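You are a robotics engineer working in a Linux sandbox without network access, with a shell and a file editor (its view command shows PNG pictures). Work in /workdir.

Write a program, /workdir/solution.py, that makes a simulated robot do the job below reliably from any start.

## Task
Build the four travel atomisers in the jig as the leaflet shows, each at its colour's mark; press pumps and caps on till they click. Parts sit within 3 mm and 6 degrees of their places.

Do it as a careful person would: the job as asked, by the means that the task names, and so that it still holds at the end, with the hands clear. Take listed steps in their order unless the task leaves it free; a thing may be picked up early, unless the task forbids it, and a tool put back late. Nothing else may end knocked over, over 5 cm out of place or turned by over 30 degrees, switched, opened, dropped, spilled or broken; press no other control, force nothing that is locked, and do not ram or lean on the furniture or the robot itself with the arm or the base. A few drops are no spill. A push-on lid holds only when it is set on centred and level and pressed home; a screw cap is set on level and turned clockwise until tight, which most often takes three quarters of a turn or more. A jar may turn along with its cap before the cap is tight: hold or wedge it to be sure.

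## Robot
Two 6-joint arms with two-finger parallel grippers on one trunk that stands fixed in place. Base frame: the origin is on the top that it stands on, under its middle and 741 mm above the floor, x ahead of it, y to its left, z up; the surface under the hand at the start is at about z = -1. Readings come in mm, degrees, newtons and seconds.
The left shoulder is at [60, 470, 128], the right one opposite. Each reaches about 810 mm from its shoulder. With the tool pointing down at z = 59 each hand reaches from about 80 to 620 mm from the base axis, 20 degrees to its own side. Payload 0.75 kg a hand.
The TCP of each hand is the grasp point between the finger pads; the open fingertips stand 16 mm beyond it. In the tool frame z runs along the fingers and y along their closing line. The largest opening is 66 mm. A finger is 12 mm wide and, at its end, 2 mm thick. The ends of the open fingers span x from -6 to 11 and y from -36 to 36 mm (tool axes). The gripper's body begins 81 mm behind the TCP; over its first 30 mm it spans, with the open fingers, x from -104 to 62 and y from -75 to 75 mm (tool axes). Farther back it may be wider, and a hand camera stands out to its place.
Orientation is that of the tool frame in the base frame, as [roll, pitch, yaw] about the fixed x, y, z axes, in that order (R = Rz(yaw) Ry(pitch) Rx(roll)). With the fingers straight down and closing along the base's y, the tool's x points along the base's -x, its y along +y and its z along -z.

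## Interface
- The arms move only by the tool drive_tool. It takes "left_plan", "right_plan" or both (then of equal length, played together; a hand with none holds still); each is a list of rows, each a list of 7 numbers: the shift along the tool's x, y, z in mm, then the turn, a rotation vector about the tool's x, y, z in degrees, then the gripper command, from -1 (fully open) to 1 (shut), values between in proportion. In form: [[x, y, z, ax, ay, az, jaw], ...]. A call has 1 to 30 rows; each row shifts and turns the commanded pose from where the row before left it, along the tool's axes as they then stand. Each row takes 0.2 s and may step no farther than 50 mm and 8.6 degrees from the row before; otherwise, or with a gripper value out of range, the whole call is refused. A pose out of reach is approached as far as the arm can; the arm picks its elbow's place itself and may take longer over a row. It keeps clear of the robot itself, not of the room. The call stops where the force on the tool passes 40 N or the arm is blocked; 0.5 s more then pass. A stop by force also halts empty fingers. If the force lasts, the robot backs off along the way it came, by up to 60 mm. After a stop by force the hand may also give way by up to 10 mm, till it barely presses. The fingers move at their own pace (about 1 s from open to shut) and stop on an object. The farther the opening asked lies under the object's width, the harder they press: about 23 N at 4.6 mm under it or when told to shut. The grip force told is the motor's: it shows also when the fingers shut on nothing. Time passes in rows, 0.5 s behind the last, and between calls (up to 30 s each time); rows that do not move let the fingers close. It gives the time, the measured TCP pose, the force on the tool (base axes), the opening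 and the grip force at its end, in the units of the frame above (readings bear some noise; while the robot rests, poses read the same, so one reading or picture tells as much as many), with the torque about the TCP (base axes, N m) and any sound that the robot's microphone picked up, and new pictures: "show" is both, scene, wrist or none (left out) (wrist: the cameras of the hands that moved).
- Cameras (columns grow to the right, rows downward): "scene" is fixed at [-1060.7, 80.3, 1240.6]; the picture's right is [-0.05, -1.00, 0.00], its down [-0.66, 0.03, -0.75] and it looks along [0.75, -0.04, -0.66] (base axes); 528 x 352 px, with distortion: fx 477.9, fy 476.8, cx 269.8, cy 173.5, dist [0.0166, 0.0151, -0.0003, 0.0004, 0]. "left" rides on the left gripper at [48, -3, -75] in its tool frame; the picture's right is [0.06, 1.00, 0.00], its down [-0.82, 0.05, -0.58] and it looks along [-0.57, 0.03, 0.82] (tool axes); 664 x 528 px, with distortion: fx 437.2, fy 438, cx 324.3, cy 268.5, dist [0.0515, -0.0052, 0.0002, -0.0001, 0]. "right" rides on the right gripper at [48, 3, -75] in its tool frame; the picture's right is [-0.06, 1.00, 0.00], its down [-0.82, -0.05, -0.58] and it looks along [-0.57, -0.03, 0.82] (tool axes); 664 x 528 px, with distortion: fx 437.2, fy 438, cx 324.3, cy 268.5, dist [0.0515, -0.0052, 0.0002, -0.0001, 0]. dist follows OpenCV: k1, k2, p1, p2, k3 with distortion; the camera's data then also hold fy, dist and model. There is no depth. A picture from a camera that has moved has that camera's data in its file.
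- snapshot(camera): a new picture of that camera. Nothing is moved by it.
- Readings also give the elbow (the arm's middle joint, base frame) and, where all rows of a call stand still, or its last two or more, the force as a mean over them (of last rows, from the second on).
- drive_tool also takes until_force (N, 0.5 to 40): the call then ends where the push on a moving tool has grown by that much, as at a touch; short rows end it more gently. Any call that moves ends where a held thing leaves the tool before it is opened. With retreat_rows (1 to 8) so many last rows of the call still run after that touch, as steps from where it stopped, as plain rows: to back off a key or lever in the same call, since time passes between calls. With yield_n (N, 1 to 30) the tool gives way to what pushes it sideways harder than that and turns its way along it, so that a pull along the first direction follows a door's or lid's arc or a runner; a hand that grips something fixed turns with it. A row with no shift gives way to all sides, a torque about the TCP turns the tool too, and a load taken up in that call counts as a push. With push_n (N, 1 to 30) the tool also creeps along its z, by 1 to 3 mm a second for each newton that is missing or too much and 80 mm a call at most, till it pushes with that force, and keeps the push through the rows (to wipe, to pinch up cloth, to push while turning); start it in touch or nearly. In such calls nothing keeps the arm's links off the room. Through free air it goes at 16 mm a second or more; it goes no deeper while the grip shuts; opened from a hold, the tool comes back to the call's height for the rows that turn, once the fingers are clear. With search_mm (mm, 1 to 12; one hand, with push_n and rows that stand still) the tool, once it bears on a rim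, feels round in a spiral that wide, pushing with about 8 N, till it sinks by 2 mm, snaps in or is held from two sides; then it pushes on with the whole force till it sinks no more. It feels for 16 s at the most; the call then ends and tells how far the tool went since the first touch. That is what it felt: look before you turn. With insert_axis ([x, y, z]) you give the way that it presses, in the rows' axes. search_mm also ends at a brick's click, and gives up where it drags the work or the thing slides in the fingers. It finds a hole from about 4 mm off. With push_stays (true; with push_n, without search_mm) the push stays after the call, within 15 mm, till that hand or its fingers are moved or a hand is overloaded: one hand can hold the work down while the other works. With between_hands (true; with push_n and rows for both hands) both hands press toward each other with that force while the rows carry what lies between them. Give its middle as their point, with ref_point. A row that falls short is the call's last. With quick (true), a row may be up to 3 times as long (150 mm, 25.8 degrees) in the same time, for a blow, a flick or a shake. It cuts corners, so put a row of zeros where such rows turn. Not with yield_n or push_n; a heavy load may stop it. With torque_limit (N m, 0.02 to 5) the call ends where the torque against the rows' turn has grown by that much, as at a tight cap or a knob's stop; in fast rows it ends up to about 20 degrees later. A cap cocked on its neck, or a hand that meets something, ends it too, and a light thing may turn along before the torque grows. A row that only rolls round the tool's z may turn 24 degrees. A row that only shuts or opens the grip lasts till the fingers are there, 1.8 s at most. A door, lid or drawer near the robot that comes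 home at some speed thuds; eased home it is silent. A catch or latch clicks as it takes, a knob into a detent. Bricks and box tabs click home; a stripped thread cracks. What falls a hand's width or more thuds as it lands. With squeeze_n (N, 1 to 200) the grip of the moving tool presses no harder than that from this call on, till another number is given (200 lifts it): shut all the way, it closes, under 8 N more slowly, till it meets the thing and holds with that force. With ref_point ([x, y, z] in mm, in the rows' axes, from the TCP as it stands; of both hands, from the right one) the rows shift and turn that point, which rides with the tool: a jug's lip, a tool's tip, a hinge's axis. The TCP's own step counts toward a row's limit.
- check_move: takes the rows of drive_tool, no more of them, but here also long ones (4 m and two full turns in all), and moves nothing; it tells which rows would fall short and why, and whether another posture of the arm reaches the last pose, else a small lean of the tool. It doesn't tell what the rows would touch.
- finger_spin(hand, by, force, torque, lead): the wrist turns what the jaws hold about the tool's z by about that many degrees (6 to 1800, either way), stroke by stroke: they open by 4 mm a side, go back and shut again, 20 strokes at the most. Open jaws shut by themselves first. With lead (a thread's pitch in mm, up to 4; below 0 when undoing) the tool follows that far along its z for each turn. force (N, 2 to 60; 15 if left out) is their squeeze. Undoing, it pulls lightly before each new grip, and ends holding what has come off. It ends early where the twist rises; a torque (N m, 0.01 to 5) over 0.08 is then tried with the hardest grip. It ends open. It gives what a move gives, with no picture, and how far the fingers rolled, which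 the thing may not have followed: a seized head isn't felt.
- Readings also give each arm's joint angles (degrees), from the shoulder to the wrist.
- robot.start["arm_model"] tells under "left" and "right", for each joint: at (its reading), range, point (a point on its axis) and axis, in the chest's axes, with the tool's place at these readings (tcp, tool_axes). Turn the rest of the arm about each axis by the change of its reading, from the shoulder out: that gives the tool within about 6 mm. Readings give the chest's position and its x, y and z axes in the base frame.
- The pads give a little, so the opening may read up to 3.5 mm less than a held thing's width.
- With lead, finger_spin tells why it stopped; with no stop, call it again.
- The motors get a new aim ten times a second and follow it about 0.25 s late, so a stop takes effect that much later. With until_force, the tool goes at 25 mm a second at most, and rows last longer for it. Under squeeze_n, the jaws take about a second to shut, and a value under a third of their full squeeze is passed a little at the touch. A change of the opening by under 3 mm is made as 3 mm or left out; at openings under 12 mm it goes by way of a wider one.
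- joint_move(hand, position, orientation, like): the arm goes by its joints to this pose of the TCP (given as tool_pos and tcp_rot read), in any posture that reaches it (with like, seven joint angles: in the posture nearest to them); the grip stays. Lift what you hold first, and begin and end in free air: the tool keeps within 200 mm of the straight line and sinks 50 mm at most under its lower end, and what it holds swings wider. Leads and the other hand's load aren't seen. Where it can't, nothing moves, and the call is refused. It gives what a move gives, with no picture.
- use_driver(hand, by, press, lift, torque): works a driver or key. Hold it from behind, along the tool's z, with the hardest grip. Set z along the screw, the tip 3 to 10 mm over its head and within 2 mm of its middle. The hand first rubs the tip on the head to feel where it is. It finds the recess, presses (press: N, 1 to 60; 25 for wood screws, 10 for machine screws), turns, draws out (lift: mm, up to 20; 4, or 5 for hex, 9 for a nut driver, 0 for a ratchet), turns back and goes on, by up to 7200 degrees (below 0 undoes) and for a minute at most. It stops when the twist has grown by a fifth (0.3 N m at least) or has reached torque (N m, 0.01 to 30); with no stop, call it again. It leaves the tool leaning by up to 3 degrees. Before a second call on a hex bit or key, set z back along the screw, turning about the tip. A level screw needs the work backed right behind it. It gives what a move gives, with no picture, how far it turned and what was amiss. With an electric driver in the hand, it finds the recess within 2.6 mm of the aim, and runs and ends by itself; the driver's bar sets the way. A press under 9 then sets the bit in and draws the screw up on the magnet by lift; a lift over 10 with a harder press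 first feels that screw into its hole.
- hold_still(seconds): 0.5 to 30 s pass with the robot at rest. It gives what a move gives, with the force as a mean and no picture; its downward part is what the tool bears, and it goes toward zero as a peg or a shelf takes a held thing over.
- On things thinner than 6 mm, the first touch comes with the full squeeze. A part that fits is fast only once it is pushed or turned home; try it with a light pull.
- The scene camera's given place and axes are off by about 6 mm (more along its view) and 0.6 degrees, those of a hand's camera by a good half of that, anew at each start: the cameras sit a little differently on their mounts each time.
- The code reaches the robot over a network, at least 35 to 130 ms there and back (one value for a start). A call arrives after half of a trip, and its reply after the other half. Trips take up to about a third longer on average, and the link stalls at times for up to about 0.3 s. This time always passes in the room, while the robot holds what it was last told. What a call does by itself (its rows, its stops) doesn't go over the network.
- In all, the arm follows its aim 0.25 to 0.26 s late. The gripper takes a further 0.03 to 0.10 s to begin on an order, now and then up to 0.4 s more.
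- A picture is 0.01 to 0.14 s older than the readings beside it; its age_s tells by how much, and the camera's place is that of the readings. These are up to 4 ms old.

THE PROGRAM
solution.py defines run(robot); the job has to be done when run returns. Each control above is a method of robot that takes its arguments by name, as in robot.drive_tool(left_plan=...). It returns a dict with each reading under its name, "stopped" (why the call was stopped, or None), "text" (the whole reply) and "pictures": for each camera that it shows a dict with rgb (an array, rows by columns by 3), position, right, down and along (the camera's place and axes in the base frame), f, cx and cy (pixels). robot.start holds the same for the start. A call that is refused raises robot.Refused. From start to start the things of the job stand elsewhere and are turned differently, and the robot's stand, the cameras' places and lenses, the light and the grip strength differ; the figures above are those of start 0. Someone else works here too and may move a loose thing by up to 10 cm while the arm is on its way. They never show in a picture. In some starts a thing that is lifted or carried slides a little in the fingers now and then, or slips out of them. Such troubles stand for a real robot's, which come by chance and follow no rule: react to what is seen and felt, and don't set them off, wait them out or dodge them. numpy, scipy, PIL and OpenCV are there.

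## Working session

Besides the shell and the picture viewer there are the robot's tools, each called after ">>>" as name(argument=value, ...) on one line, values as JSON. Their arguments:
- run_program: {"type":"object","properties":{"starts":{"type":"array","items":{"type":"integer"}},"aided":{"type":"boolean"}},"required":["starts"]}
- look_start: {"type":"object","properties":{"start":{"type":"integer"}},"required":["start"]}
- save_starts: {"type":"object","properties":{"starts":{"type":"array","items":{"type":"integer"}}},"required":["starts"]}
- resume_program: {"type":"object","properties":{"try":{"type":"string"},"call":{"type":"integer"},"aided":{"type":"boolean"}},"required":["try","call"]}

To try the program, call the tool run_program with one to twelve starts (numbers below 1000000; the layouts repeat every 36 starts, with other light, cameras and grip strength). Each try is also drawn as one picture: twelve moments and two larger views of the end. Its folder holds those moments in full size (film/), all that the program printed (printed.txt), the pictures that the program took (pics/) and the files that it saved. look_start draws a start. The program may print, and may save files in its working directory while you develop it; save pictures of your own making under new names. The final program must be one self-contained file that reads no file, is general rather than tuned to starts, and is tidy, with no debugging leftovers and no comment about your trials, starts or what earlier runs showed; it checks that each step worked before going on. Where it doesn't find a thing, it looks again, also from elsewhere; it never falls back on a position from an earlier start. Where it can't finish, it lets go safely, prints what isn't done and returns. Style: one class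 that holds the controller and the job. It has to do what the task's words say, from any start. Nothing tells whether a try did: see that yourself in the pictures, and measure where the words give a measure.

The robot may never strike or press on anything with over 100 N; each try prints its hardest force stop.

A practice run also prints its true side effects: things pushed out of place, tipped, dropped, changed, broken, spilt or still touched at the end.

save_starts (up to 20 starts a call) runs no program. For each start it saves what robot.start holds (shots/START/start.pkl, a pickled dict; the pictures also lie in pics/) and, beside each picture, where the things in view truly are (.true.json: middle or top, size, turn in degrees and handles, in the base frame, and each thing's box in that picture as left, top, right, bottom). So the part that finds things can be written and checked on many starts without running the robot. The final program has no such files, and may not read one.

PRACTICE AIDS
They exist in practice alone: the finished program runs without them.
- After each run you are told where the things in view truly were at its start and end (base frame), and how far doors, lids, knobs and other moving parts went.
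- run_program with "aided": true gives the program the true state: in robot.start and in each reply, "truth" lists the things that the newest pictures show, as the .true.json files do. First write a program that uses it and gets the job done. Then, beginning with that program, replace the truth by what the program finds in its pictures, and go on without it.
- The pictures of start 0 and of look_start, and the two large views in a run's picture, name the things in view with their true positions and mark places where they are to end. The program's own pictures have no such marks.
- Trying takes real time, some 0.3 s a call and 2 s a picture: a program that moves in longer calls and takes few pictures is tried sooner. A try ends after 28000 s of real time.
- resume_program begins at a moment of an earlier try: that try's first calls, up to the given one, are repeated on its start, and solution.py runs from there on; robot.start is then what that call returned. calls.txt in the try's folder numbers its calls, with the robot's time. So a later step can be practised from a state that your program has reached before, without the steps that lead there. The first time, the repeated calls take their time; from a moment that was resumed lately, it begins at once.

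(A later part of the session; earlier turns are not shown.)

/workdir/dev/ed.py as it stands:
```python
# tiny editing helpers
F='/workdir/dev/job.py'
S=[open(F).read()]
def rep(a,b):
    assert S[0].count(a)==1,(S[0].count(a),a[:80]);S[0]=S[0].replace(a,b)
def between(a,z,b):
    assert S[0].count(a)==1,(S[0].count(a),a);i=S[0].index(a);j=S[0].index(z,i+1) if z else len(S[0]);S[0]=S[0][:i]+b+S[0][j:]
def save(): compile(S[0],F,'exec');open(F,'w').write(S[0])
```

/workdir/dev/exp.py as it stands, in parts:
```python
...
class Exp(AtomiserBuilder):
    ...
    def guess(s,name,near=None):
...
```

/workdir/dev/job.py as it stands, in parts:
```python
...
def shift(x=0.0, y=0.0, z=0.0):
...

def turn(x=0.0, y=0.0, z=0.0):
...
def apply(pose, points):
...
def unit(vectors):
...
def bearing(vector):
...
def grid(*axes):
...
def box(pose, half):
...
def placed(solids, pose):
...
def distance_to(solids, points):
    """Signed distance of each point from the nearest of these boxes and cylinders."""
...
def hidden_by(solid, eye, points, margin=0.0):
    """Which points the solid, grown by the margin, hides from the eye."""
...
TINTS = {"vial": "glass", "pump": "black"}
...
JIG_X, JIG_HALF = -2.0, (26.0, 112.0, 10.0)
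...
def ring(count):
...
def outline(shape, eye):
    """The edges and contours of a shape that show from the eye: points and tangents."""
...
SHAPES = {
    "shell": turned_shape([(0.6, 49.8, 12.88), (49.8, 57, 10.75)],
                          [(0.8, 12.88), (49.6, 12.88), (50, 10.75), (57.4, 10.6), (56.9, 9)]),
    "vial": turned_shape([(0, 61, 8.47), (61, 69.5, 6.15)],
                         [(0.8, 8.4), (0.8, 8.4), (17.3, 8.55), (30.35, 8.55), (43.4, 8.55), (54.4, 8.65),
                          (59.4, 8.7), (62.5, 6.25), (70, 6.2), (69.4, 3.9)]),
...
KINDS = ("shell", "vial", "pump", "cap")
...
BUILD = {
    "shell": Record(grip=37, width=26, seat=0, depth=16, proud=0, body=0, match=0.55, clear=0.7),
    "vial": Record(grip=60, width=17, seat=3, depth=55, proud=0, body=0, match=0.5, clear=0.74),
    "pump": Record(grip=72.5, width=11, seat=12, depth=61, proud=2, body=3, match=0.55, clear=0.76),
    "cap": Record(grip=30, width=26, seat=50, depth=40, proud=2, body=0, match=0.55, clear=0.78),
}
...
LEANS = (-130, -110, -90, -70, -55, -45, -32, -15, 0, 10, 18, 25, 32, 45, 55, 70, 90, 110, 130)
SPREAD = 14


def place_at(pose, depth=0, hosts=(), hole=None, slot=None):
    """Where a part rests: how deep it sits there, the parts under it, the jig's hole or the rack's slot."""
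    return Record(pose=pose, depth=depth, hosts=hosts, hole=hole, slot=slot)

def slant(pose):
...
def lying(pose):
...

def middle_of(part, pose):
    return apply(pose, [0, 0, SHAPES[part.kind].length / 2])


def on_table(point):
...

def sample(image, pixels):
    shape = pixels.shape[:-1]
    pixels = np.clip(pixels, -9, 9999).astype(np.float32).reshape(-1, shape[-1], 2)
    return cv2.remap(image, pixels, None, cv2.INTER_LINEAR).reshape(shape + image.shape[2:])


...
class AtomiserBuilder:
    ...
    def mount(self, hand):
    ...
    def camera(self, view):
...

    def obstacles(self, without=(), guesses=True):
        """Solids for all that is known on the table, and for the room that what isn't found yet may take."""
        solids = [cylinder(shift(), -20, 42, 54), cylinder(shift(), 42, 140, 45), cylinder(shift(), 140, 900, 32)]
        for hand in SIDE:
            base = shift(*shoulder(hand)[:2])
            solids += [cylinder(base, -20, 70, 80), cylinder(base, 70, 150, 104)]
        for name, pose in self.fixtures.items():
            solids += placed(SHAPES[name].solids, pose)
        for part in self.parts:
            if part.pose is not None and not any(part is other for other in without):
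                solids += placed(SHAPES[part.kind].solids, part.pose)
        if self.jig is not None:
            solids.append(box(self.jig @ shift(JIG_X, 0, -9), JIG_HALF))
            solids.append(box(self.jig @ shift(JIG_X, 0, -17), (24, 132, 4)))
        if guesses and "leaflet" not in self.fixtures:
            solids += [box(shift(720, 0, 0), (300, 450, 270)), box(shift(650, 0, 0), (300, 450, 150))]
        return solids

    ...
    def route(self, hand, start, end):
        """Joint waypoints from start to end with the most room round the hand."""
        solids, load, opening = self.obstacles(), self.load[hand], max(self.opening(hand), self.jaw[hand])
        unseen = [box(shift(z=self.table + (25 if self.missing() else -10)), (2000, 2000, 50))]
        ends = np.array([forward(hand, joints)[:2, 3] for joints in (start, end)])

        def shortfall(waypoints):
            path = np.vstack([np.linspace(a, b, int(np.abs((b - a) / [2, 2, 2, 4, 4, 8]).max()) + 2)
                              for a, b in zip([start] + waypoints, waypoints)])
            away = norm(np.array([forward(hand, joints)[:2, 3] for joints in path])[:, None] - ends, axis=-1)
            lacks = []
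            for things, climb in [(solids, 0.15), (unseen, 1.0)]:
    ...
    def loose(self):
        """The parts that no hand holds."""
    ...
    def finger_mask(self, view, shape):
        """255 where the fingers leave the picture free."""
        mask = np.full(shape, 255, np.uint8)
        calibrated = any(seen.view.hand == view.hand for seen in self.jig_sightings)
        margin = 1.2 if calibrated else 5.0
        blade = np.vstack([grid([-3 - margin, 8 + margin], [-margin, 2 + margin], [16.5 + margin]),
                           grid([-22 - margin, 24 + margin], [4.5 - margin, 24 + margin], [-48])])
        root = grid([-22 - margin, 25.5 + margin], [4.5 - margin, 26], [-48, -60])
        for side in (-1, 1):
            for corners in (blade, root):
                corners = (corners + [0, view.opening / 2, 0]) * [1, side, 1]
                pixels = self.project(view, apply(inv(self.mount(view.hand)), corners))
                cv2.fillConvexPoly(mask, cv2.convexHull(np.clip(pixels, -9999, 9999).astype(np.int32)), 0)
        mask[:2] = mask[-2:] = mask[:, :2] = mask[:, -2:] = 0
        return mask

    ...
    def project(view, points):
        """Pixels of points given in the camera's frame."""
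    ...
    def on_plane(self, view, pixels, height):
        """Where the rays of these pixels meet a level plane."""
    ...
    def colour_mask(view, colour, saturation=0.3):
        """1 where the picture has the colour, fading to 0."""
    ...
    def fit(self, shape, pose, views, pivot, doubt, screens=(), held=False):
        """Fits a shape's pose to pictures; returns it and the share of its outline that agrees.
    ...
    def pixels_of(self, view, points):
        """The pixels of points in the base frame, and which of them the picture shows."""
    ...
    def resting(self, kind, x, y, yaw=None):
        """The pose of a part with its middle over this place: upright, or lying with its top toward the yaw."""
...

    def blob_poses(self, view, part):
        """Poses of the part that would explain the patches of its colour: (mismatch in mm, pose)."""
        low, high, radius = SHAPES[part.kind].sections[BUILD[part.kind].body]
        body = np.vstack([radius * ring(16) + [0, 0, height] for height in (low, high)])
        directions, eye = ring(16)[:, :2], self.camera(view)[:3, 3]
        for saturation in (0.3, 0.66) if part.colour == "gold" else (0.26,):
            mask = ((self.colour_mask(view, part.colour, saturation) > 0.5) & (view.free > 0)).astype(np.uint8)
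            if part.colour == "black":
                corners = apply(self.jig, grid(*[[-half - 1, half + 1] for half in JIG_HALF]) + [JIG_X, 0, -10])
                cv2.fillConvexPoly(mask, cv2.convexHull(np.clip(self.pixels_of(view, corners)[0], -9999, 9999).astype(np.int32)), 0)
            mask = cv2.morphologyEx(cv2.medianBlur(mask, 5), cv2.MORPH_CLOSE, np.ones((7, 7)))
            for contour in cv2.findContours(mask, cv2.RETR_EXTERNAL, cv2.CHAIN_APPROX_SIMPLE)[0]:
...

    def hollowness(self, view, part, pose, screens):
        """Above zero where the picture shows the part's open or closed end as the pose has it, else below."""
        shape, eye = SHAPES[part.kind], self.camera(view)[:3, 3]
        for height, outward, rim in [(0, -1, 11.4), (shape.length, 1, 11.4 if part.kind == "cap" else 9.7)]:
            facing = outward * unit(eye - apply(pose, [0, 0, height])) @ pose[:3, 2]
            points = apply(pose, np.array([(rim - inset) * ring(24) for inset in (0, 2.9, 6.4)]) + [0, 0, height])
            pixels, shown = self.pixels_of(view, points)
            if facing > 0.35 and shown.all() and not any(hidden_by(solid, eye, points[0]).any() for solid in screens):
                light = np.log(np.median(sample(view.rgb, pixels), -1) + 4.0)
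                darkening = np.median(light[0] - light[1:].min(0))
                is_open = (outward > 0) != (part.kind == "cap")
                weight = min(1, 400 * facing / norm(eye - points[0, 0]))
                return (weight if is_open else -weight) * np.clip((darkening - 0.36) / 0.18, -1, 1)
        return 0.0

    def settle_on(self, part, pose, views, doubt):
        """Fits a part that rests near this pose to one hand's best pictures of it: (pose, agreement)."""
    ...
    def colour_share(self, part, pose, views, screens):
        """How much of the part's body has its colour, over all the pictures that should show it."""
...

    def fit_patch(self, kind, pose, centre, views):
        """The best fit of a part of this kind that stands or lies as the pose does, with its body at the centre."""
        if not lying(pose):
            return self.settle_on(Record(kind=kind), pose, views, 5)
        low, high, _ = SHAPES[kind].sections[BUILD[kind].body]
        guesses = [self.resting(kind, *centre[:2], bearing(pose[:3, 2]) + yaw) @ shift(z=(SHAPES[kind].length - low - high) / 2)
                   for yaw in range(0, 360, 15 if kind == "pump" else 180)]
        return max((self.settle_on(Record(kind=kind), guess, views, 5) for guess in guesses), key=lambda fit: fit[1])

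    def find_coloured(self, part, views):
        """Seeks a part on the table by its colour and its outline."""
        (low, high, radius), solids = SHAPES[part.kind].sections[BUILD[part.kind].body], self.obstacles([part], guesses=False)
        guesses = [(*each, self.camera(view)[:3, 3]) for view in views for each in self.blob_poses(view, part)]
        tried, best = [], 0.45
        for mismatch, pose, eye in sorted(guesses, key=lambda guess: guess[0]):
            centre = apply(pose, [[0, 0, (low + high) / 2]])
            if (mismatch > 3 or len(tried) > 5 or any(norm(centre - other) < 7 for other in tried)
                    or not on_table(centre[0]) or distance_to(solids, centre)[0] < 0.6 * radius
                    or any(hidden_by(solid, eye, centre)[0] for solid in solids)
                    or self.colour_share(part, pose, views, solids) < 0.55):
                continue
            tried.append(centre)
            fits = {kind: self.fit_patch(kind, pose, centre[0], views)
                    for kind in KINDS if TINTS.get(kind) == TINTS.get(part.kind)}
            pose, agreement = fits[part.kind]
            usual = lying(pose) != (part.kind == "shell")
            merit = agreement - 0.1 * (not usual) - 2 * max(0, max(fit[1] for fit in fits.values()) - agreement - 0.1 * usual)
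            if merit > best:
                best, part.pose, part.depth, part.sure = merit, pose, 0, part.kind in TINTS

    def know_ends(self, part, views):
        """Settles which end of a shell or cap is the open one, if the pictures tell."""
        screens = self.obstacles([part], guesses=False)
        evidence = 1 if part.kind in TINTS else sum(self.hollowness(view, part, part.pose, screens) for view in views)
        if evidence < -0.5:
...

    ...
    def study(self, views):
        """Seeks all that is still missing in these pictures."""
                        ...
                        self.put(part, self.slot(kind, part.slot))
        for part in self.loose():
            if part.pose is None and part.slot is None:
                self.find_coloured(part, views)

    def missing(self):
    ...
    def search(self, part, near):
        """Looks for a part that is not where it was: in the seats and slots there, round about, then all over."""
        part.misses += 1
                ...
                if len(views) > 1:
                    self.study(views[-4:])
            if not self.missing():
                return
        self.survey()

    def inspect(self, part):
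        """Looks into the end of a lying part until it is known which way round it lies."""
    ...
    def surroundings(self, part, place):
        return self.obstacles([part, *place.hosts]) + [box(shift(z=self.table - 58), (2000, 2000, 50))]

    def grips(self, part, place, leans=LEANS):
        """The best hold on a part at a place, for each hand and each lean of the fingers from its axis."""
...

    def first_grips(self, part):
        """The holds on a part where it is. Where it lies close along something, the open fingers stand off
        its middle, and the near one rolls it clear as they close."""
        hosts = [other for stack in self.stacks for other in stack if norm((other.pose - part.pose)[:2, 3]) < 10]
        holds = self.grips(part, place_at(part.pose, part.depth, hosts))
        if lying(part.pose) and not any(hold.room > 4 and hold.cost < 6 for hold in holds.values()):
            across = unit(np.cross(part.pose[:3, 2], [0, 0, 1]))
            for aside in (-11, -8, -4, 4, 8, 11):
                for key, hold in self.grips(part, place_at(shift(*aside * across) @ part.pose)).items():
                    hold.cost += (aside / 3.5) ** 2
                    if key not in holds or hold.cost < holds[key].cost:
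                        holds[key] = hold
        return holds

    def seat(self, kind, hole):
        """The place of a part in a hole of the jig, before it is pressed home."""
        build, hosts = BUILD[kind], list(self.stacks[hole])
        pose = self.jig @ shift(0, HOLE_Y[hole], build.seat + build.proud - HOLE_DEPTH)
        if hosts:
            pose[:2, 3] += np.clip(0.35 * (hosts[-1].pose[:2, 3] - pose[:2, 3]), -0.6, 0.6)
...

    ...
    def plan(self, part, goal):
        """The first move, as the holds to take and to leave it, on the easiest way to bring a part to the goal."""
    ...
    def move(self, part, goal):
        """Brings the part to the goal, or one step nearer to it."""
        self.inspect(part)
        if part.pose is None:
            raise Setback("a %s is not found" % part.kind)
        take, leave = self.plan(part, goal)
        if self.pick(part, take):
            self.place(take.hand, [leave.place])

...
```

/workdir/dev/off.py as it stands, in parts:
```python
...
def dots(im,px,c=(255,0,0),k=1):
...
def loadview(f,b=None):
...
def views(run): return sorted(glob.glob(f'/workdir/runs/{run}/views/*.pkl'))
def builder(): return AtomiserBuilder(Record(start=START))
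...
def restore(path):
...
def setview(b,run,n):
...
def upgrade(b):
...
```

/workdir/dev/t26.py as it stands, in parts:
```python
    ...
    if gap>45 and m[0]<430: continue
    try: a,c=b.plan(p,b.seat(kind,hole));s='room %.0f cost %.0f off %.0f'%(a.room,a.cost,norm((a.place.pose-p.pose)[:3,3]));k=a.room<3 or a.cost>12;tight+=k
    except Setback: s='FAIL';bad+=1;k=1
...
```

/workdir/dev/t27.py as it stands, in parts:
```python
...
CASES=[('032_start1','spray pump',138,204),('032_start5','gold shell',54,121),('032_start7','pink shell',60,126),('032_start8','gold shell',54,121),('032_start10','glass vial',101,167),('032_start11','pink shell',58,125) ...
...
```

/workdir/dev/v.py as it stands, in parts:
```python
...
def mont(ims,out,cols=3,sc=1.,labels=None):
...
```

View /tmp/a.png

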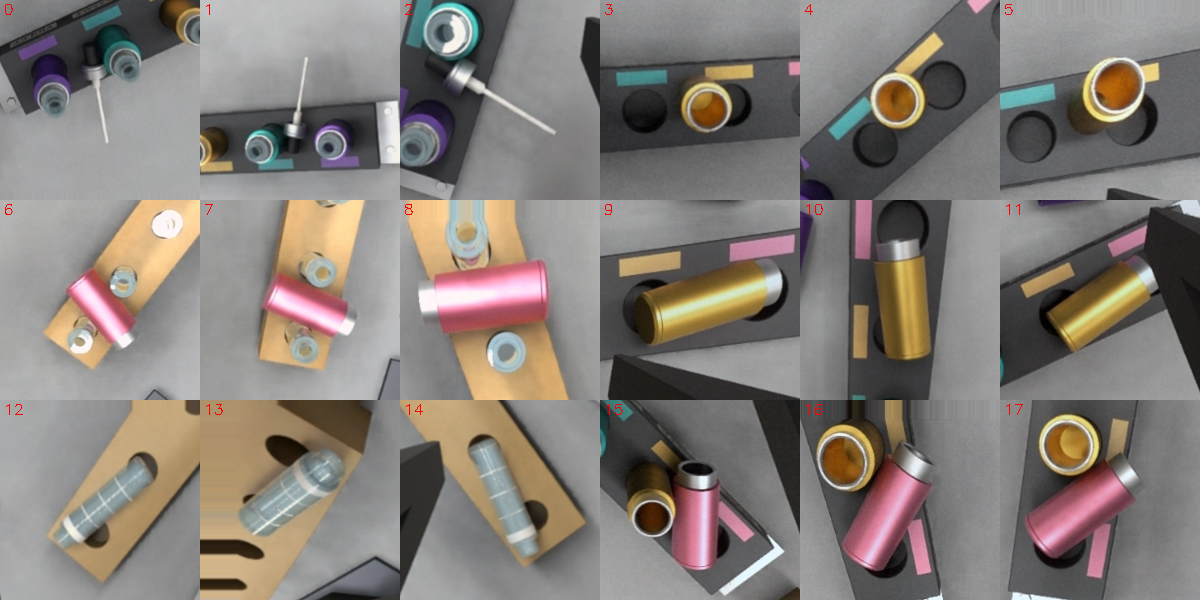

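```bash
cd /workdir/dev; cat > e3.py <<'E'
from ed import *
between('    def blob_poses(self','    def hollowness(','''    def patches(self, view, colour):
        """The patches of a colour in a picture, each as its extent in sixteen directions."""
        for saturation in (0.3, 0.66) if colour == "gold" else (0.26,):
            mask = ((self.colour_mask(view, colour, saturation) > 0.5) & (view.free > 0)).astype(np.uint8)
            if colour == "black":
                corners = apply(self.jig, grid(*[[-half - 1, half + 1] for half in JIG_HALF]) + [JIG_X, 0, -10])
                blank(mask, self.pixels_of(view, corners)[0])
            mask = cv2.morphologyEx(cv2.medianBlur(mask, 5), cv2.MORPH_CLOSE, np.ones((7, 7)))
            for contour in cv2.findContours(mask, cv2.RETR_EXTERNAL, cv2.CHAIN_APPROX_SIMPLE)[0]:
                if cv2.contourArea(contour) > 38:
                    yield extent_of(contour[:, 0])

    def patch_poses(self, view, part, supports):
        """Poses of the part on top of these solids that would explain patches of its colour: (mismatch, pose)."""
        low, high, radius = body_of(part.kind)
        body = np.vstack([radius * ring(16) + [0, 0, height] for height in (low, high)])
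        for extent, support in product(self.patches(view, part.colour), supports):
            level, options = apply(inv(support.inverse), support.half)[2], []
            for yaw in [None, *range(0, 180, 10)]:
                pose = shift(z=level - self.table) @ self.resting(part.kind, 0, 0, yaw)
                middle = apply(pose, body.mean(0))
                place = self.on_plane(view, extent @ ring(16)[:, :2] / 8, middle[2])
                pose = shift(*(place - middle)) @ pose
                scale = norm(place - self.camera(view)[:3, 3]) / view.focal[0]
                if not 0.6 * radius < extent.mean() * scale < high - low or distance_to([support], place[None])[0] > 50:
                    break
                gap = extent_of(self.pixels_of(view, apply(pose, body))[0]) - extent
                options.append((np.sqrt(gap.var() + 0.4 * gap.mean() ** 2) * scale, pose))
            if len(options) > 1:
                yield from options[:part.kind != "pump"]
                yield min(options[1:], key=lambda option: option[0])

''')
rep('''def sample(image, pixels):''','''def blank(mask, pixels):
    """Clears the convex hull of these pixels in a mask."""
    cv2.fillConvexPoly(mask, cv2.convexHull(np.clip(pixels, -9999, 9999).astype(np.int32)), 0)


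def extent_of(pixels):
    return (pixels @ ring(16)[:, :2].T).max(0)


def sample(image, pixels):''')
rep('''                pixels = self.project(view, apply(inv(self.mount(view.hand)), corners))
                cv2.fillConvexPoly(mask, cv2.convexHull(np.clip(pixels, -9999, 9999).astype(np.int32)), 0)
''','''                blank(mask, self.project(view, apply(inv(self.mount(view.hand)), corners)))
''')
rep('''def middle_of(part, pose):''','''def body_of(kind):
    return SHAPES[kind].sections[BUILD[kind].body]


def middle_of(part, pose):''')
rep('''        low, high, radius = SHAPES[part.kind].sections[BUILD[part.kind].body]
        across =''','''        low, high, radius = body_of(part.kind)
        across =''')
between('''        low, high, _ = SHAPES[kind].sections[BUILD[kind].body]''','        return max((self.settle_on(Record','''        low, high, _ = body_of(kind)
        guesses = [shift(*centre) @ turn(z=bearing(pose[:3, 2]) + yaw) @ turn(y=90) @ shift(z=-(low + high) / 2)
                   for yaw in range(0, 360, 15 if kind == "pump" else 180)]
''')
between('    def find_coloured(self','        tried, best = [], 0.45','''    def find_coloured(self, part, views, supports, least):
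        """Seeks a part on top of these solids by its colour; at least this share of its outline must agree."""
        (low, high, radius), solids = body_of(part.kind), self.obstacles([part], guesses=False)
        guesses = [(*each, self.camera(view)[:3, 3]) for view in views for each in self.patch_poses(view, part, supports)]
''')
rep('tried, best = [], 0.45','tried, best = [], least')
rep('''        for part in self.loose():
            if part.pose is None and part.slot is None:
                self.find_coloured(part, views)
''','''        tops = [self.jig_block()] + [solid for name, pose in self.fixtures.items() if name != "leaflet"
                                     for solid in placed(SHAPES[name].solids, pose)]
        for part in self.loose():
            if part.pose is None and part.slot is None:
                self.find_coloured(part, views, [self.slab(0)], 0.45)
                if part.pose is None and part.misses:
                    self.find_coloured(part, views, tops, 0.5)
''')
rep('''    def obstacles(self, without''','''    def slab(self, height):
        """All the room up to this height over the table."""
        return box(shift(z=self.table + height - 50), (2000, 2000, 50))

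    def jig_block(self):
        return box(self.jig @ shift(JIG_X, 0, -9), JIG_HALF)

    def obstacles(self, without''')
rep('''            solids.append(box(self.jig @ shift(JIG_X, 0, -9), JIG_HALF))
            solids.append(box(self.jig @ shift(JIG_X, 0, -17), (24, 132, 4)))
''','''            solids += [self.jig_block(), box(self.jig @ shift(JIG_X, 0, -17), (24, 132, 4))]
''')
rep('unseen = [box(shift(z=self.table + (25 if self.missing() else -10)), (2000, 2000, 50))]','unseen = [self.slab(75 if self.missing() else 40)]')
rep('+ [box(shift(z=self.table - 58), (2000, 2000, 50))]','+ [self.slab(-8)]')
rep('''                    self.study(views[-4:])
            if not self.missing():
                return''','''                    self.study(views[-4:])
            if part.pose is not None:
                return''')
between('    def first_grips(self','    def seat(self','''    def first_grips(self, part):
        """The holds on a part where it is. Where it lies close beside something, the fingers may take it by
        an end, or stand off its middle so that the near one rolls it clear as they close."""
        hosts = [other for stack in self.stacks for other in stack if norm((other.pose - part.pose)[:2, 3]) < 10]
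        holds = self.grips(part, place_at(part.pose, part.depth, hosts))
        (low, high, _), grip = body_of(part.kind), BUILD[part.kind].grip
        across = unit(np.cross(part.pose[:3, 2], [0, 0, 1]))
        for along in (0, high - 6 - grip, low + 7 - grip):
            if not lying(part.pose) or any(hold.room > 3 and hold.cost < (12 if along else 6) for hold in holds.values()):
                break
            for aside in (0, -4, 4, -8, 8, -11, 11):
                for key, hold in self.grips(part, place_at(shift(*aside * across) @ part.pose @ shift(z=along))).items():
                    hold.held = hold.held @ shift(z=-along)
                    hold.cost += (aside / 3.5) ** 2 + abs(along) / 4
                    if key not in holds or hold.cost < holds[key].cost:
                        holds[key] = hold
        return holds

''')
rep('''        self.inspect(part)
        if part.pose is None:
            raise''','''        if part.pose is None:
            self.search(part, self.jig[:3, 3])
        self.inspect(part)
        if part.pose is None:
            raise''')
save()
E
python e3.py; cat > t28.py <<'E'
from off import *
from t27 import CASES
for r,name,a,z in CASES[1:]:
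    b=builder();V=[setview(b,r,n) for n in range(a,a+18)];upgrade(b)
    kind=name.split()[1];p=[p for p in b.parts if p.kind==kind and p.pose is None][0];p.misses=1
    known=[middle_of(q,q.pose) for q in b.parts if q.kind==kind and q.pose is not None]
    T=[t for v in V[5:] for t in v.truth or [] if t['name']==name and min(norm(np.array(t['centre'])-k) for k in known)>14]
    V=[v for v in V if v.tag=='look_at'];o=[];t0=time.time();keep=None
    for i in range(2,12):
        p.pose=None;b.study(V[max(0,i-4):i]);o.append('-' if p.pose is None else '%s/%d'%(middle_of(p,p.pose).astype(int),slant(p.pose)))
        if keep is None: keep=p.pose
    print(r,T[0]['centre'],' '.join(o),'%.0fs'%(time.time()-t0))
    if keep is not None:
        p.pose=keep;b.know_ends(p,V[:8]);hole=[h for h in range(4) if len(b.stacks[h])==KINDS.index(kind) and (kind in TINTS or b.marks[h]==p.colour)][0];t0=time.time()
        try: x,c=b.plan(p,b.seat(kind,hole));print('   plan',x.hand,x.lean,'room %.0f cost %.0f'%(x.room,x.cost),(inv(p.pose)@x.place.pose)[:3,3],c.place.hole,'%.0fs'%(time.time()-t0))
        except Setback as e: print('   ',e)
E
python t28.py
```

```text
032_start5 [255.0, -63.0, 47.0] - - - - - - - - - - 2s
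032_start7 [245.0, 329.0, 36.0] - - - - - - - [ 237  331   37]/90 [ 237  331   37]/90 [ 237  331   37]/90 2s
   plan left -70 room 3 cost 16 [-0.  11.   6.8] None 4s
032_start8 [289.0, -3.0, 31.0] [290  -3  33]/89 [290  -2  33]/90 [290  -2  33]/90 [290  -2  34]/90 [290  -2  34]/90 [290  -3  35]/90 [290  -3  35]/89 [290  -3  35]/89 [290  -3  35]/90 - 5s
   plan left 55 room 6 cost 4 [-0.  0. -0.] None 2s
032_start10 [244.0, 309.0, 33.0] - - - - - - - - - - 4s
032_start11 [243.0, 181.0, 25.0] - - [ 248  184   29]/89 [ 248  184   29]/90 [ 248  184   29]/90 [ 248  184   30]/90 - - - - 2s
   plan left -90 room 6 cost 9 [ -0.   -0.  -29.4] None 4s
```

```bash
cd /workdir/dev; grep -c "def patch_poses" job.py; cat > t29.py <<'E'
from off import *
from t27 import CASES
ims=[]
for r,name,a,z in (CASES[1],CASES[4]):
    b=builder();V=[setview(b,r,n) for n in range(a,a+32)];upgrade(b)
    kind=name.split()[1];p=[p for p in b.parts if p.kind==kind and p.pose is None][0];p.misses=1
    c=np.array([255,-63,47.] if kind=='shell' else [248,307,34.]);solids=b.obstacles([p],guesses=False)
    tops=[b.jig_block()]+[s for n,P in b.fixtures.items() if n!='leaflet' for s in placed(SHAPES[n].solids,P)];k=0
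    for i,v in enumerate(V):
        px,sh=b.pixels_of(v,c[None])
        if not sh[0]: continue
        g=[(round(m,1),int(slant(P)),int(norm(middle_of(p,P)-c)),round(b.colour_share(p,P,V[max(0,i-3):i+1],solids),2),round(b.fit_patch(kind,P,apply(P,[0,0,sum(body_of(kind)[:2])/2]),V[max(0,i-3):i+1])[1],2)) for m,P in b.patch_poses(v,p,tops) if norm(middle_of(p,P)-c)<25]
        print(r,i,[tuple(map(float,x)) for x in g])
        if k<6:
            k+=1;ims.append(np.vstack([cv2.getRectSubPix(im,(160,130),tuple(px[0])) for im in (v.rgb,np.dstack([(255*b.colour_mask(v,p.colour,s)).astype(np.uint8) for s in ((.3,.66,.66) if kind=='shell' else (.26,)*3)]))]))
mont(ims,'/tmp/a.png',6,1.0)
E
python t29.py
```

```text
1
032_start5 0 [(4.4, 0.0, 15.0, 0.85, 0.34), (6.3, 90.0, 16.0, 0.82, 0.4), (4.7, 0.0, 10.0, 0.87, 0.8), (4.9, 90.0, 15.0, 0.87, 0.38)]
032_start5 1 [(7.1, 0.0, 15.0, 0.77, 0.23), (6.0, 90.0, 18.0, 0.66, 0.24), (4.9, 0.0, 9.0, 0.84, 0.77), (4.7, 90.0, 15.0, 0.73, 0.24)]
032_start5 2 [(7.3, 0.0, 10.0, 0.82, 0.76), (3.5, 90.0, 20.0, 0.75, 0.21), (4.2, 0.0, 2.0, 0.87, 0.79), (10.6, 90.0, 15.0, 0.63, 0.23)]
032_start5 5 [(5.7, 0.0, 9.0, 0.72, 0.47), (3.3, 90.0, 20.0, 0.62, 0.29), (5.0, 0.0, 8.0, 0.82, 0.83), (10.1, 90.0, 19.0, 0.37, 0.29)]
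032_start5 6 [(3.7, 0.0, 7.0, 0.8, 0.84), (5.3, 90.0, 20.0, 0.71, 0.3), (8.2, 0.0, 10.0, 0.77, 0.49), (12.2, 90.0, 21.0, 0.36, 0.22)]
032_start5 12 [(3.2, 0.0, 5.0, 0.75, 0.89), (3.5, 90.0, 21.0, 0.42, 0.43), (12.1, 0.0, 22.0, 0.36, 0.27), (6.9, 0.0, 5.0, 0.83, 0.88), (9.3, 90.0, 16.0, 0.67, 0.4)]
032_start5 13 [(2.8, 0.0, 4.0, 0.82, 0.87), (2.1, 90.0, 22.0, 0.73, 0.29), (6.9, 0.0, 7.0, 0.86, 0.86), (8.2, 90.0, 15.0, 0.77, 0.31)]
032_start5 19 [(1.8, 0.0, 2.0, 0.81, 0.81), (1.2, 90.0, 23.0, 0.81, 0.67), (6.3, 0.0, 6.0, 0.86, 0.83), (6.1, 90.0, 16.0, 0.89, 0.66)]
032_start5 20 [(2.0, 0.0, 2.0, 0.86, 0.81), (1.8, 90.0, 23.0, 0.82, 0.42), (6.9, 0.0, 7.0, 0.91, 0.8), (6.8, 90.0, 16.0, 0.92, 0.44)]
032_start5 21 [(3.7, 0.0, 4.0, 0.88, 0.76), (4.3, 90.0, 20.0, 0.8, 0.32), (12.1, 0.0, 21.0, 0.52, 0.21), (6.6, 0.0, 7.0, 0.82, 0.77), (8.3, 90.0, 15.0, 0.82, 0.35)]
032_start5 22 [(3.6, 0.0, 8.0, 0.83, 0.59), (4.5, 90.0, 20.0, 0.88, 0.35), (5.7, 0.0, 7.0, 0.88, 0.7), (11.4, 90.0, 18.0, 0.63, 0.24)]
032_start10 2 [(7.7, 90.0, 16.0, 0.25, 0.55), (13.5, 90.0, 20.0, 0.33, 0.42)]
032_start10 3 [(7.4, 90.0, 13.0, 0.39, 0.64), (14.9, 90.0, 21.0, 0.24, 0.36)]
032_start10 5 [(16.2, 90.0, 24.0, 0.27, 0.4), (6.9, 90.0, 9.0, 0.49, 0.7)]
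032_start10 9 [(4.1, 90.0, 11.0, 0.58, 0.86)]
032_start10 10 [(4.9, 90.0, 12.0, 0.71, 0.84)]
032_start10 15 [(8.4, 90.0, 13.0, 0.54, 0.76), (13.8, 90.0, 22.0, 0.37, 0.62)]
032_start10 16 [(7.0, 90.0, 11.0, 0.43, 0.69)]
032_start10 17 [(8.4, 90.0, 16.0, 0.5, 0.62)]
032_start10 20 [(5.2, 90.0, 12.0, 0.53, 0.75)]
```

View /tmp/a.png

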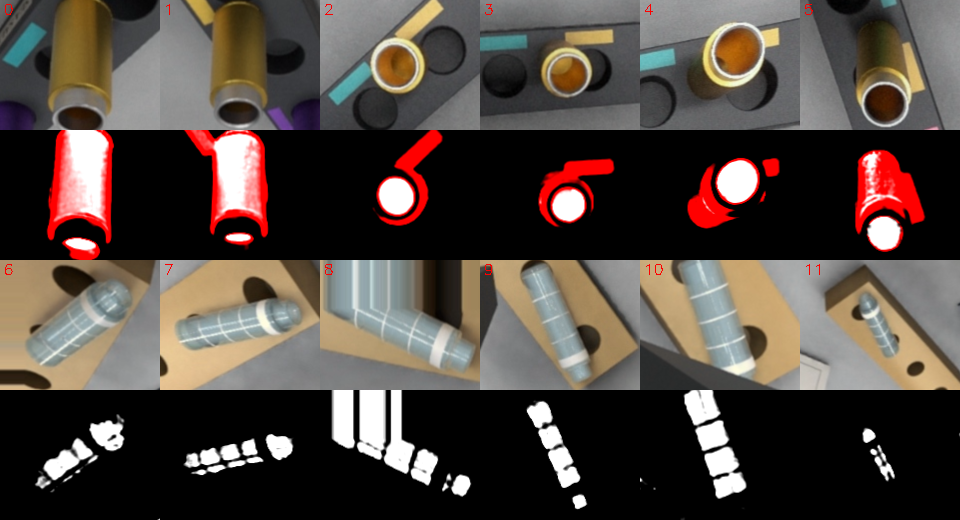

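```bash
cd /workdir/dev; cat > e4.py <<'E'
from ed import *
between('    def fit_patch(self','    def know_ends(','''    def fit_patch(self, kind, pose, centre, views, doubt):
        """The best fit of a part of this kind that stands or lies as the pose does, with its body at the centre."""
        low, high, _ = body_of(kind)
        guesses = [shift(*centre) @ turn(z=bearing(pose[:3, 2]) + yaw) @ turn(y=90) @ shift(z=-(low + high) / 2)
                   for yaw in range(0, 360, 15 if kind == "pump" else 180)] if lying(pose) else [pose]
        return max((self.settle_on(Record(kind=kind), guess, views, doubt) for guess in guesses), key=lambda fit: fit[1])

    def find_coloured(self, part, views, supports, terms):
        """Seeks a part on top of these solids by its colour and its outline."""
        (low, high, radius), solids = body_of(part.kind), self.obstacles([part], guesses=False)
        guesses = [(*each, self.camera(view)[:3, 3]) for view in views for each in self.patch_poses(view, part, supports)]
        tried, best = [], terms.outline
        for mismatch, pose, eye in sorted(guesses, key=lambda guess: guess[0]):
            centre = apply(pose, [[0, 0, (low + high) / 2]])
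            if (mismatch > terms.mismatch or len(tried) >= terms.tries or any(norm(centre - other) < 7 for other in tried)
                    or not on_table(centre[0]) or distance_to(solids, centre)[0] < 0.6 * radius
                    or any(hidden_by(solid, eye, centre)[0] for solid in solids)
                    or self.colour_share(part, pose, views, solids) < terms.colour):
                continue
            tried.append(centre)
            fits = {kind: self.fit_patch(kind, pose, centre[0], views, terms.mismatch + 2)
                    for kind in KINDS if TINTS.get(kind) == TINTS.get(part.kind)}
            pose, agreement = fits[part.kind]
            usual = lying(pose) != (part.kind == "shell")
            rivalry = max(0, max(fit[1] for fit in fits.values()) - agreement - terms.habit * usual)
            merit = agreement - terms.habit * (not usual) - 2 * rivalry
            if merit > best:
                best, part.pose, part.depth, part.sure = merit, pose, 0, part.kind in TINTS

''')
rep('''SPREAD = 14
''','''SPREAD = 14
# The terms on which a patch of colour is taken for a part. mismatch: of its shape, in mm; colour and outline: the
# shares that must agree; habit: the odds against a shell that lies or another part that stands; tries: patches fitted.
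CLEAN_PATCH = Record(mismatch=3, colour=0.55, outline=0.45, habit=0.1, tries=6)
RAGGED_PATCH = Record(mismatch=9, colour=0.35, outline=0.72, habit=0, tries=12)
''')
rep('[self.slab(0)], 0.45)','[self.slab(0)], CLEAN_PATCH)')
rep('views, tops, 0.5)','views, [self.slab(0), *tops], RAGGED_PATCH)')
save()
E
python e4.py; python t28.py; cat > t30.py <<'E'
# false finds: a part is declared lost although it is elsewhere; windows of 4 survey views
from off import *
rng=np.random.default_rng(0);n=hit=0
for r in [f.split('/')[-2] for f in sorted(glob.glob('/workdir/runs/031_*/ready.pkl'))][int(sys.argv[1])::2]:
    b=upgrade(restore(r+'/ready'));nv=b.nv;V=[loadview(f'/workdir/runs/{r}/views/{i:03d}.pkl') for i in range(nv-17,nv+1)]
    for p in b.parts:
        if p.kind in TINTS: continue
        P=p.pose
        for i in range(2,19,3):
            p.pose=None;p.misses=1;b.study(V[max(0,i-4):i]);n+=1
            if p.pose is not None:
                d=norm(middle_of(p,p.pose)-middle_of(p,P));hit+=d<6
                if d>=6: print(r,p.colour,p.kind,i,middle_of(p,p.pose).round(),int(slant(p.pose)),'off %.0f'%d,'%.2f'%b.settle_on(p,p.pose,V[max(0,i-4):i],1)[1],flush=True)
        p.pose=P
    for kind in TINTS:
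        p=Record(kind=kind,colour=TINTS[kind],slot=None,pose=None,misses=1,done=False);b.parts.append(p)
        for i in range(2,19,3):
            p.pose=None;b.study(V[max(0,i-4):i])
            if p.pose is not None: print(r,kind,i,middle_of(p,p.pose).round(),int(slant(p.pose)),'%.2f'%b.settle_on(p,p.pose,V[max(0,i-4):i],1)[1],flush=True)
        b.parts.pop()
print(n,hit,time.process_time())
E
export OMP_NUM_THREADS=1; timeout 500 python t30.py 0 > o1.txt & timeout 500 python t30.py 1 > o2.txt; wait; cat o1.txt o2.txt
```

```text
032_start5 [255.0, -63.0, 47.0] [255 -61  48]/0 [255 -61  48]/0 [255 -61  48]/0 [254 -62  46]/0 [255 -61  49]/0 [255 -62  49]/0 [255 -62  49]/0 [255 -62  49]/0 [255 -62  48]/0 - 13s
   plan right 10 room 33 cost 0 [ 0.  0.  0.] 1 0s
032_start7 [245.0, 329.0, 36.0] - - - - - - - [ 237  331   37]/90 [ 237  331   37]/90 [ 237  331   37]/90 4s
   plan left -70 room 3 cost 16 [-0.  11.   6.8] None 4s
032_start8 [289.0, -3.0, 31.0] [ 336 -219   35]/90 [290  -2  33]/90 [290  -3  33]/90 [290  -2  34]/90 [290  -2  34]/90 [290  -3  35]/90 [290  -3  35]/89 [290  -3  35]/89 [290  -3  35]/90 - 15s
   plan right -90 room 7 cost 8 [  0.    0.  -29.4] None 4s
032_start10 [244.0, 309.0, 33.0] [ 248  317   34]/90 [ 248  308   33]/89 [ 248  308   33]/89 - [ 248  316   34]/90 [ 248  316   34]/90 [ 248  316   34]/90 [ 247  308   35]/89 [ 247  308   35]/90 [ 247  308   35]/90 17s
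   plan left -90 room 4 cost 3 [ 0. -0.  0.] None 2s
032_start11 [243.0, 181.0, 25.0] [ 248  185   29]/89 [ 248  184   28]/89 [ 248  184   29]/89 - [ 248  184   29]/90 [ 248  184   30]/90 - - - - 11s
   plan left -90 room 7 cost 9 [  0.   -0.  -29.4] None 5s
031_start28 pink shell 11 [ 267.  522.    9.] 90 off 21 0.63
031_start30 teal shell 11 [ 256.  313.   11.] 90 off 24 0.72
031_start30 gold cap 2 [ 336. -278.   11.] 90 off 25 0.69
031_start34 gold cap 8 [ 514. -218.   11.] 89 off 7 0.92
031_start34 teal cap 8 [ 206. -225.   14.] 89 off 6 0.79
031_start34 purple cap 8 [ 414. -123.    8.] 90 off 7 0.72
031_start50 vial 17 [ 164.  393.    7.] 89 0.51
288 102 113.549244353
031_start29 teal shell 8 [ 102.   67.    7.] 89 off 21 0.70
031_start31 pink shell 11 [ 265.  426.   12.] 89 off 28 0.62
031_start33 purple shell 8 [ 71.  75.  12.] 90 off 28 0.62
288 112 106.002837873
```

```bash
cd /workdir/dev; cat > t31.py <<'E'
from off import *
from t27 import CASES
r,name,a,z=CASES[4]
b=builder();V=[setview(b,r,n) for n in range(a,a+18)];upgrade(b);V=[v for v in V if v.tag=='look_at']
p=[p for p in b.parts if p.kind=='vial' and p.pose is None][0];p.misses=1
for i in range(2,12):
    W=V[max(0,i-4):i];p.pose=None;b.study(W)
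    if p.pose is None: continue
    o=[]
    for P in (p.pose,p.pose@shift(z=70)@turn(x=180)):
        for dz in (-13,0,13):
            f=b.settle_on(p,P@shift(z=dz),W,7);o.append('%d/%.2f'%(middle_of(p,f[0])[1],f[1]))
    print(i,middle_of(p,p.pose).round(),p.pose[:2,2].round(1),o)
# lying vials at the pick
import re
for r in ('032_start7','032_start8','032_start2','032_start3','032_start4','032_start6','032_start9','032_start0'):
    for l in open(f'/workdir/runs/{r}/log.txt'):
        m=re.search(r'see v(\d+) +vial True.*\]/(8\d|9\d) ',l)
        if m:
            v=setview(b,r,int(m[1]));p=[p for p in b.parts if p.kind=='vial' and p.pose is not None and lying(p.pose)][0];o=[]
            for P in (p.pose,p.pose@shift(z=70)@turn(x=180)):
                for dz in (-13,0,13):
                    f=b.settle_on(p,P@shift(z=dz),[v],7);o.append('%d/%.2f'%(apply(inv(p.pose),middle_of(p,f[0]))[2]-35,f[1]))
            print(r,m[1],o)
E
python t31.py
```

```text
2 [ 249.  318.   34.] [ 0.  1.] ['314/0.66', '314/0.75', '332/0.67', '336/0.57', '309/0.73', '309/0.73']
3 [ 248.  308.   34.] [-0. -1.] ['313/0.53', '308/0.74', '300/0.53', '301/0.59', '317/0.72', '317/0.72']
4 [ 248.  308.   34.] [-0. -1.] ['313/0.53', '308/0.74', '300/0.53', '301/0.59', '317/0.72', '317/0.72']
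6 [ 249.  317.   35.] [ 0.  1.] ['304/0.62', '316/0.76', '331/0.66', '334/0.49', '320/0.52', '307/0.69']
7 [ 248.  317.   34.] [ 0.  1.] ['304/0.62', '316/0.90', '331/0.74', '335/0.59', '318/0.68', '307/0.80']
8 [ 248.  317.   34.] [ 0.  1.] ['304/0.62', '316/0.90', '331/0.74', '335/0.59', '318/0.68', '307/0.80']
9 [ 248.  308.   35.] [-0. -1.] ['319/0.45', '308/0.85', '295/0.54', '289/0.42', '304/0.66', '317/0.75']
10 [ 248.  308.   35.] [-0. -1.] ['319/0.51', '308/0.84', '295/0.58', '289/0.45', '304/0.65', '317/0.64']
11 [ 248.  308.   35.] [-0. -1.] ['319/0.51', '308/0.84', '295/0.58', '289/0.45', '304/0.65', '317/0.64']
032_start7 210 ['-12/0.57', '0/0.78', '0/0.84', '7/0.63', '-8/0.70', '-8/0.73']
032_start7 211 ['-8/0.59', '0/0.84', '2/0.51', '6/0.61', '-9/0.77', '-10/0.74']
032_start8 210 ['-11/0.45', '0/0.70', '5/0.41', '15/0.37', '-9/0.61', '-9/0.59']
032_start8 211 ['-12/0.45', '0/0.65', '4/0.47', '5/0.53', '-9/0.66', '-9/0.66']
032_start8 278 ['-3/0.61', '0/0.76', '5/0.59', '4/0.52', '-8/0.58', '-12/0.70']
032_start8 279 ['-9/0.58', '0/0.77', '4/0.60', '4/0.46', '-4/0.63', '-9/0.62']
032_start2 90 ['-10/0.56', '0/0.79', '5/0.44', '5/0.62', '-8/0.72', '-9/0.73']
032_start2 91 ['-12/0.51', '0/0.78', '5/0.50', '4/0.64', '-9/0.78', '-9/0.76']
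032_start2 94 ['-12/0.55', '-1/0.81', '13/0.43', '6/0.54', '2/0.65', '-10/0.79']
032_start2 111 ['-10/0.59', '0/0.85', '5/0.50', '5/0.64', '-9/0.96', '-9/0.96']
032_start2 112 ['-11/0.55', '0/0.76', '4/0.45', '4/0.52', '-10/0.91', '-10/0.92']
032_start4 117 ['-10/0.43', '0/0.68', '3/0.45', '5/0.47', '-9/0.66', '-9/0.67']
032_start4 118 ['-13/0.48', '0/0.66', '14/0.39', '6/0.47', '-8/0.65', '-10/0.75']
032_start4 121 ['-11/0.48', '0/0.79', '15/0.42', '6/0.54', '-8/0.65', '-9/0.75']
032_start4 122 ['-2/0.76', '-1/0.77', '2/0.49', '3/0.57', '-6/0.69', '-8/0.71']
032_start4 123 ['-11/0.58', '0/0.84', '6/0.71', '9/0.63', '-6/0.74', '-6/0.76']
032_start4 179 ['-15/0.50', '0/0.72', '6/0.46', '4/0.55', '-9/0.71', '-11/0.70']
032_start4 180 ['-15/0.49', '0/0.79', '4/0.59', '5/0.45', '-3/0.70', '-10/0.67']
```

```bash
cd /workdir/dev; grep -n -E "see v1(09|1[0-9]) |hand v1(1[0-9])" ../runs/032_start2/log.txt | sed 's/  */ /g' | cut -c1-140 | head -12; cat > t32.py <<'E'
from off import *
from t27 import CASES
import re
ims=[]
def band(b,v,P):
    eye=apply(inv(P),b.camera(v)[:3,3])
    pts=apply(P@turn(z=bearing(eye)),np.array([8.5*ring(24)[[-2,-1,0,1,2]]+[0,0,z] for z in (57,4)]))
    px,sh=b.pixels_of(v,pts);L=np.median(np.log(sample(v.rgb,px)[...,0]+4.),1)
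    im=dots(dots(v.rgb.copy(),px[0]),px[1],(0,0,255));ims.append(cv2.getRectSubPix(im,(260,260),tuple(px.mean((0,1)))))
    return '%.2f%s'%(L[0]-L[1],'' if sh.all() else '?')
r,name,a,z=CASES[4]
b=builder();V=[setview(b,r,n) for n in range(a,a+18)];upgrade(b);V=[v for v in V if v.tag=='look_at']
p=[p for p in b.parts if p.kind=='vial' and p.pose is None][0];p.misses=1;b.study(V[5:9])
print([band(b,v,p.pose) for v in V if b.pixels_of(v,middle_of(p,p.pose)[None])[1][0]])
for r in ('032_start7','032_start8','032_start2','032_start4'):
    o=[]
    for l in open(f'/workdir/runs/{r}/log.txt'):
        m=re.search(r'see v(\d+) +vial True.*\]/(8\d|9\d) ',l)
        if m:
            v=setview(b,r,int(m[1]));p=[p for p in b.parts if p.kind=='vial' and p.pose is not None and lying(p.pose)][0]
            o.append(m[1]+':'+band(b,v,b.settle_on(p,p.pose,[v],7)[0]))
    print(r,o)
mont(ims,'/tmp/a.png',8,.6)
E
python t32.py
```

```text
125:559/773 see v110 vial True 0.75 [-0.1 0. -0.2] [232.7 349.4 38.7]/0 T[234, 351, 39]/0
128:565/787 see v111 vial True 0.85 [-0.7 0.2 -1. ] [ 258.9 -301. 8.1]/90 T[265, -299, 7]/90
129:567/790 see v112 vial True 0.78 [-0. 0. -0.2] [ 258.9 -301. 7.9]/90 T[265, -299, 7]/90
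131:578/800 hand v113 0.71 [ 1. -1.7 -0.4 -1.7 -0.9] 16.0 [ 259.9 -302.2 31.9]/89 T[266, -300, 31]/90
132:583/809 hand v114 0.78 [ 0.9 -0.2 -0. -0.3 -0.7] 16.0 [224.3 -51.5 121.9]/1 T[229, -49, 121]/1
134:592/818 hand v115 0.74 [-1.9 -0.2 0.1 -0.1 3.9] 16.0 [224.2 -51.4 75.7]/4 T[229, -50, 75]/2
137:599/827 see v116 vial True 0.79 [-0.4 -0.9 -0.6] [223.6 -53.1 42.9]/0 T[228, -51, 43]/0
140:604/837 see v117 vial True 0.79 [-1.7 1.3 0.4] [231.8 349.4 39.9]/0 T[234, 351, 39]/0
141:606/840 see v118 vial True 0.76 [-0.2 -0.1 0.8] [231.5 349.3 40.6]/0 T[234, 351, 39]/0
143:617/851 hand v119 0.85 [ 1.1 -0.6 -1.5 -0.5 -0.3] 15.5 [232. 350. 85.]/0 T[234, 352, 84]/0
['0.18', '0.30', '4.03?', '0.41', '0.58?', '0.09', '0.16', '-1.66?']
032_start7 ['210:0.72', '211:0.68']
032_start8 ['210:0.45', '211:0.33', '278:0.54', '279:0.43']
032_start2 ['90:0.51', '91:0.51', '94:0.49', '111:4.03?', '112:4.02?']
032_start4 ['117:0.50', '118:0.39', '121:0.45', '122:0.56', '123:0.40', '179:0.48', '180:0.34']
```

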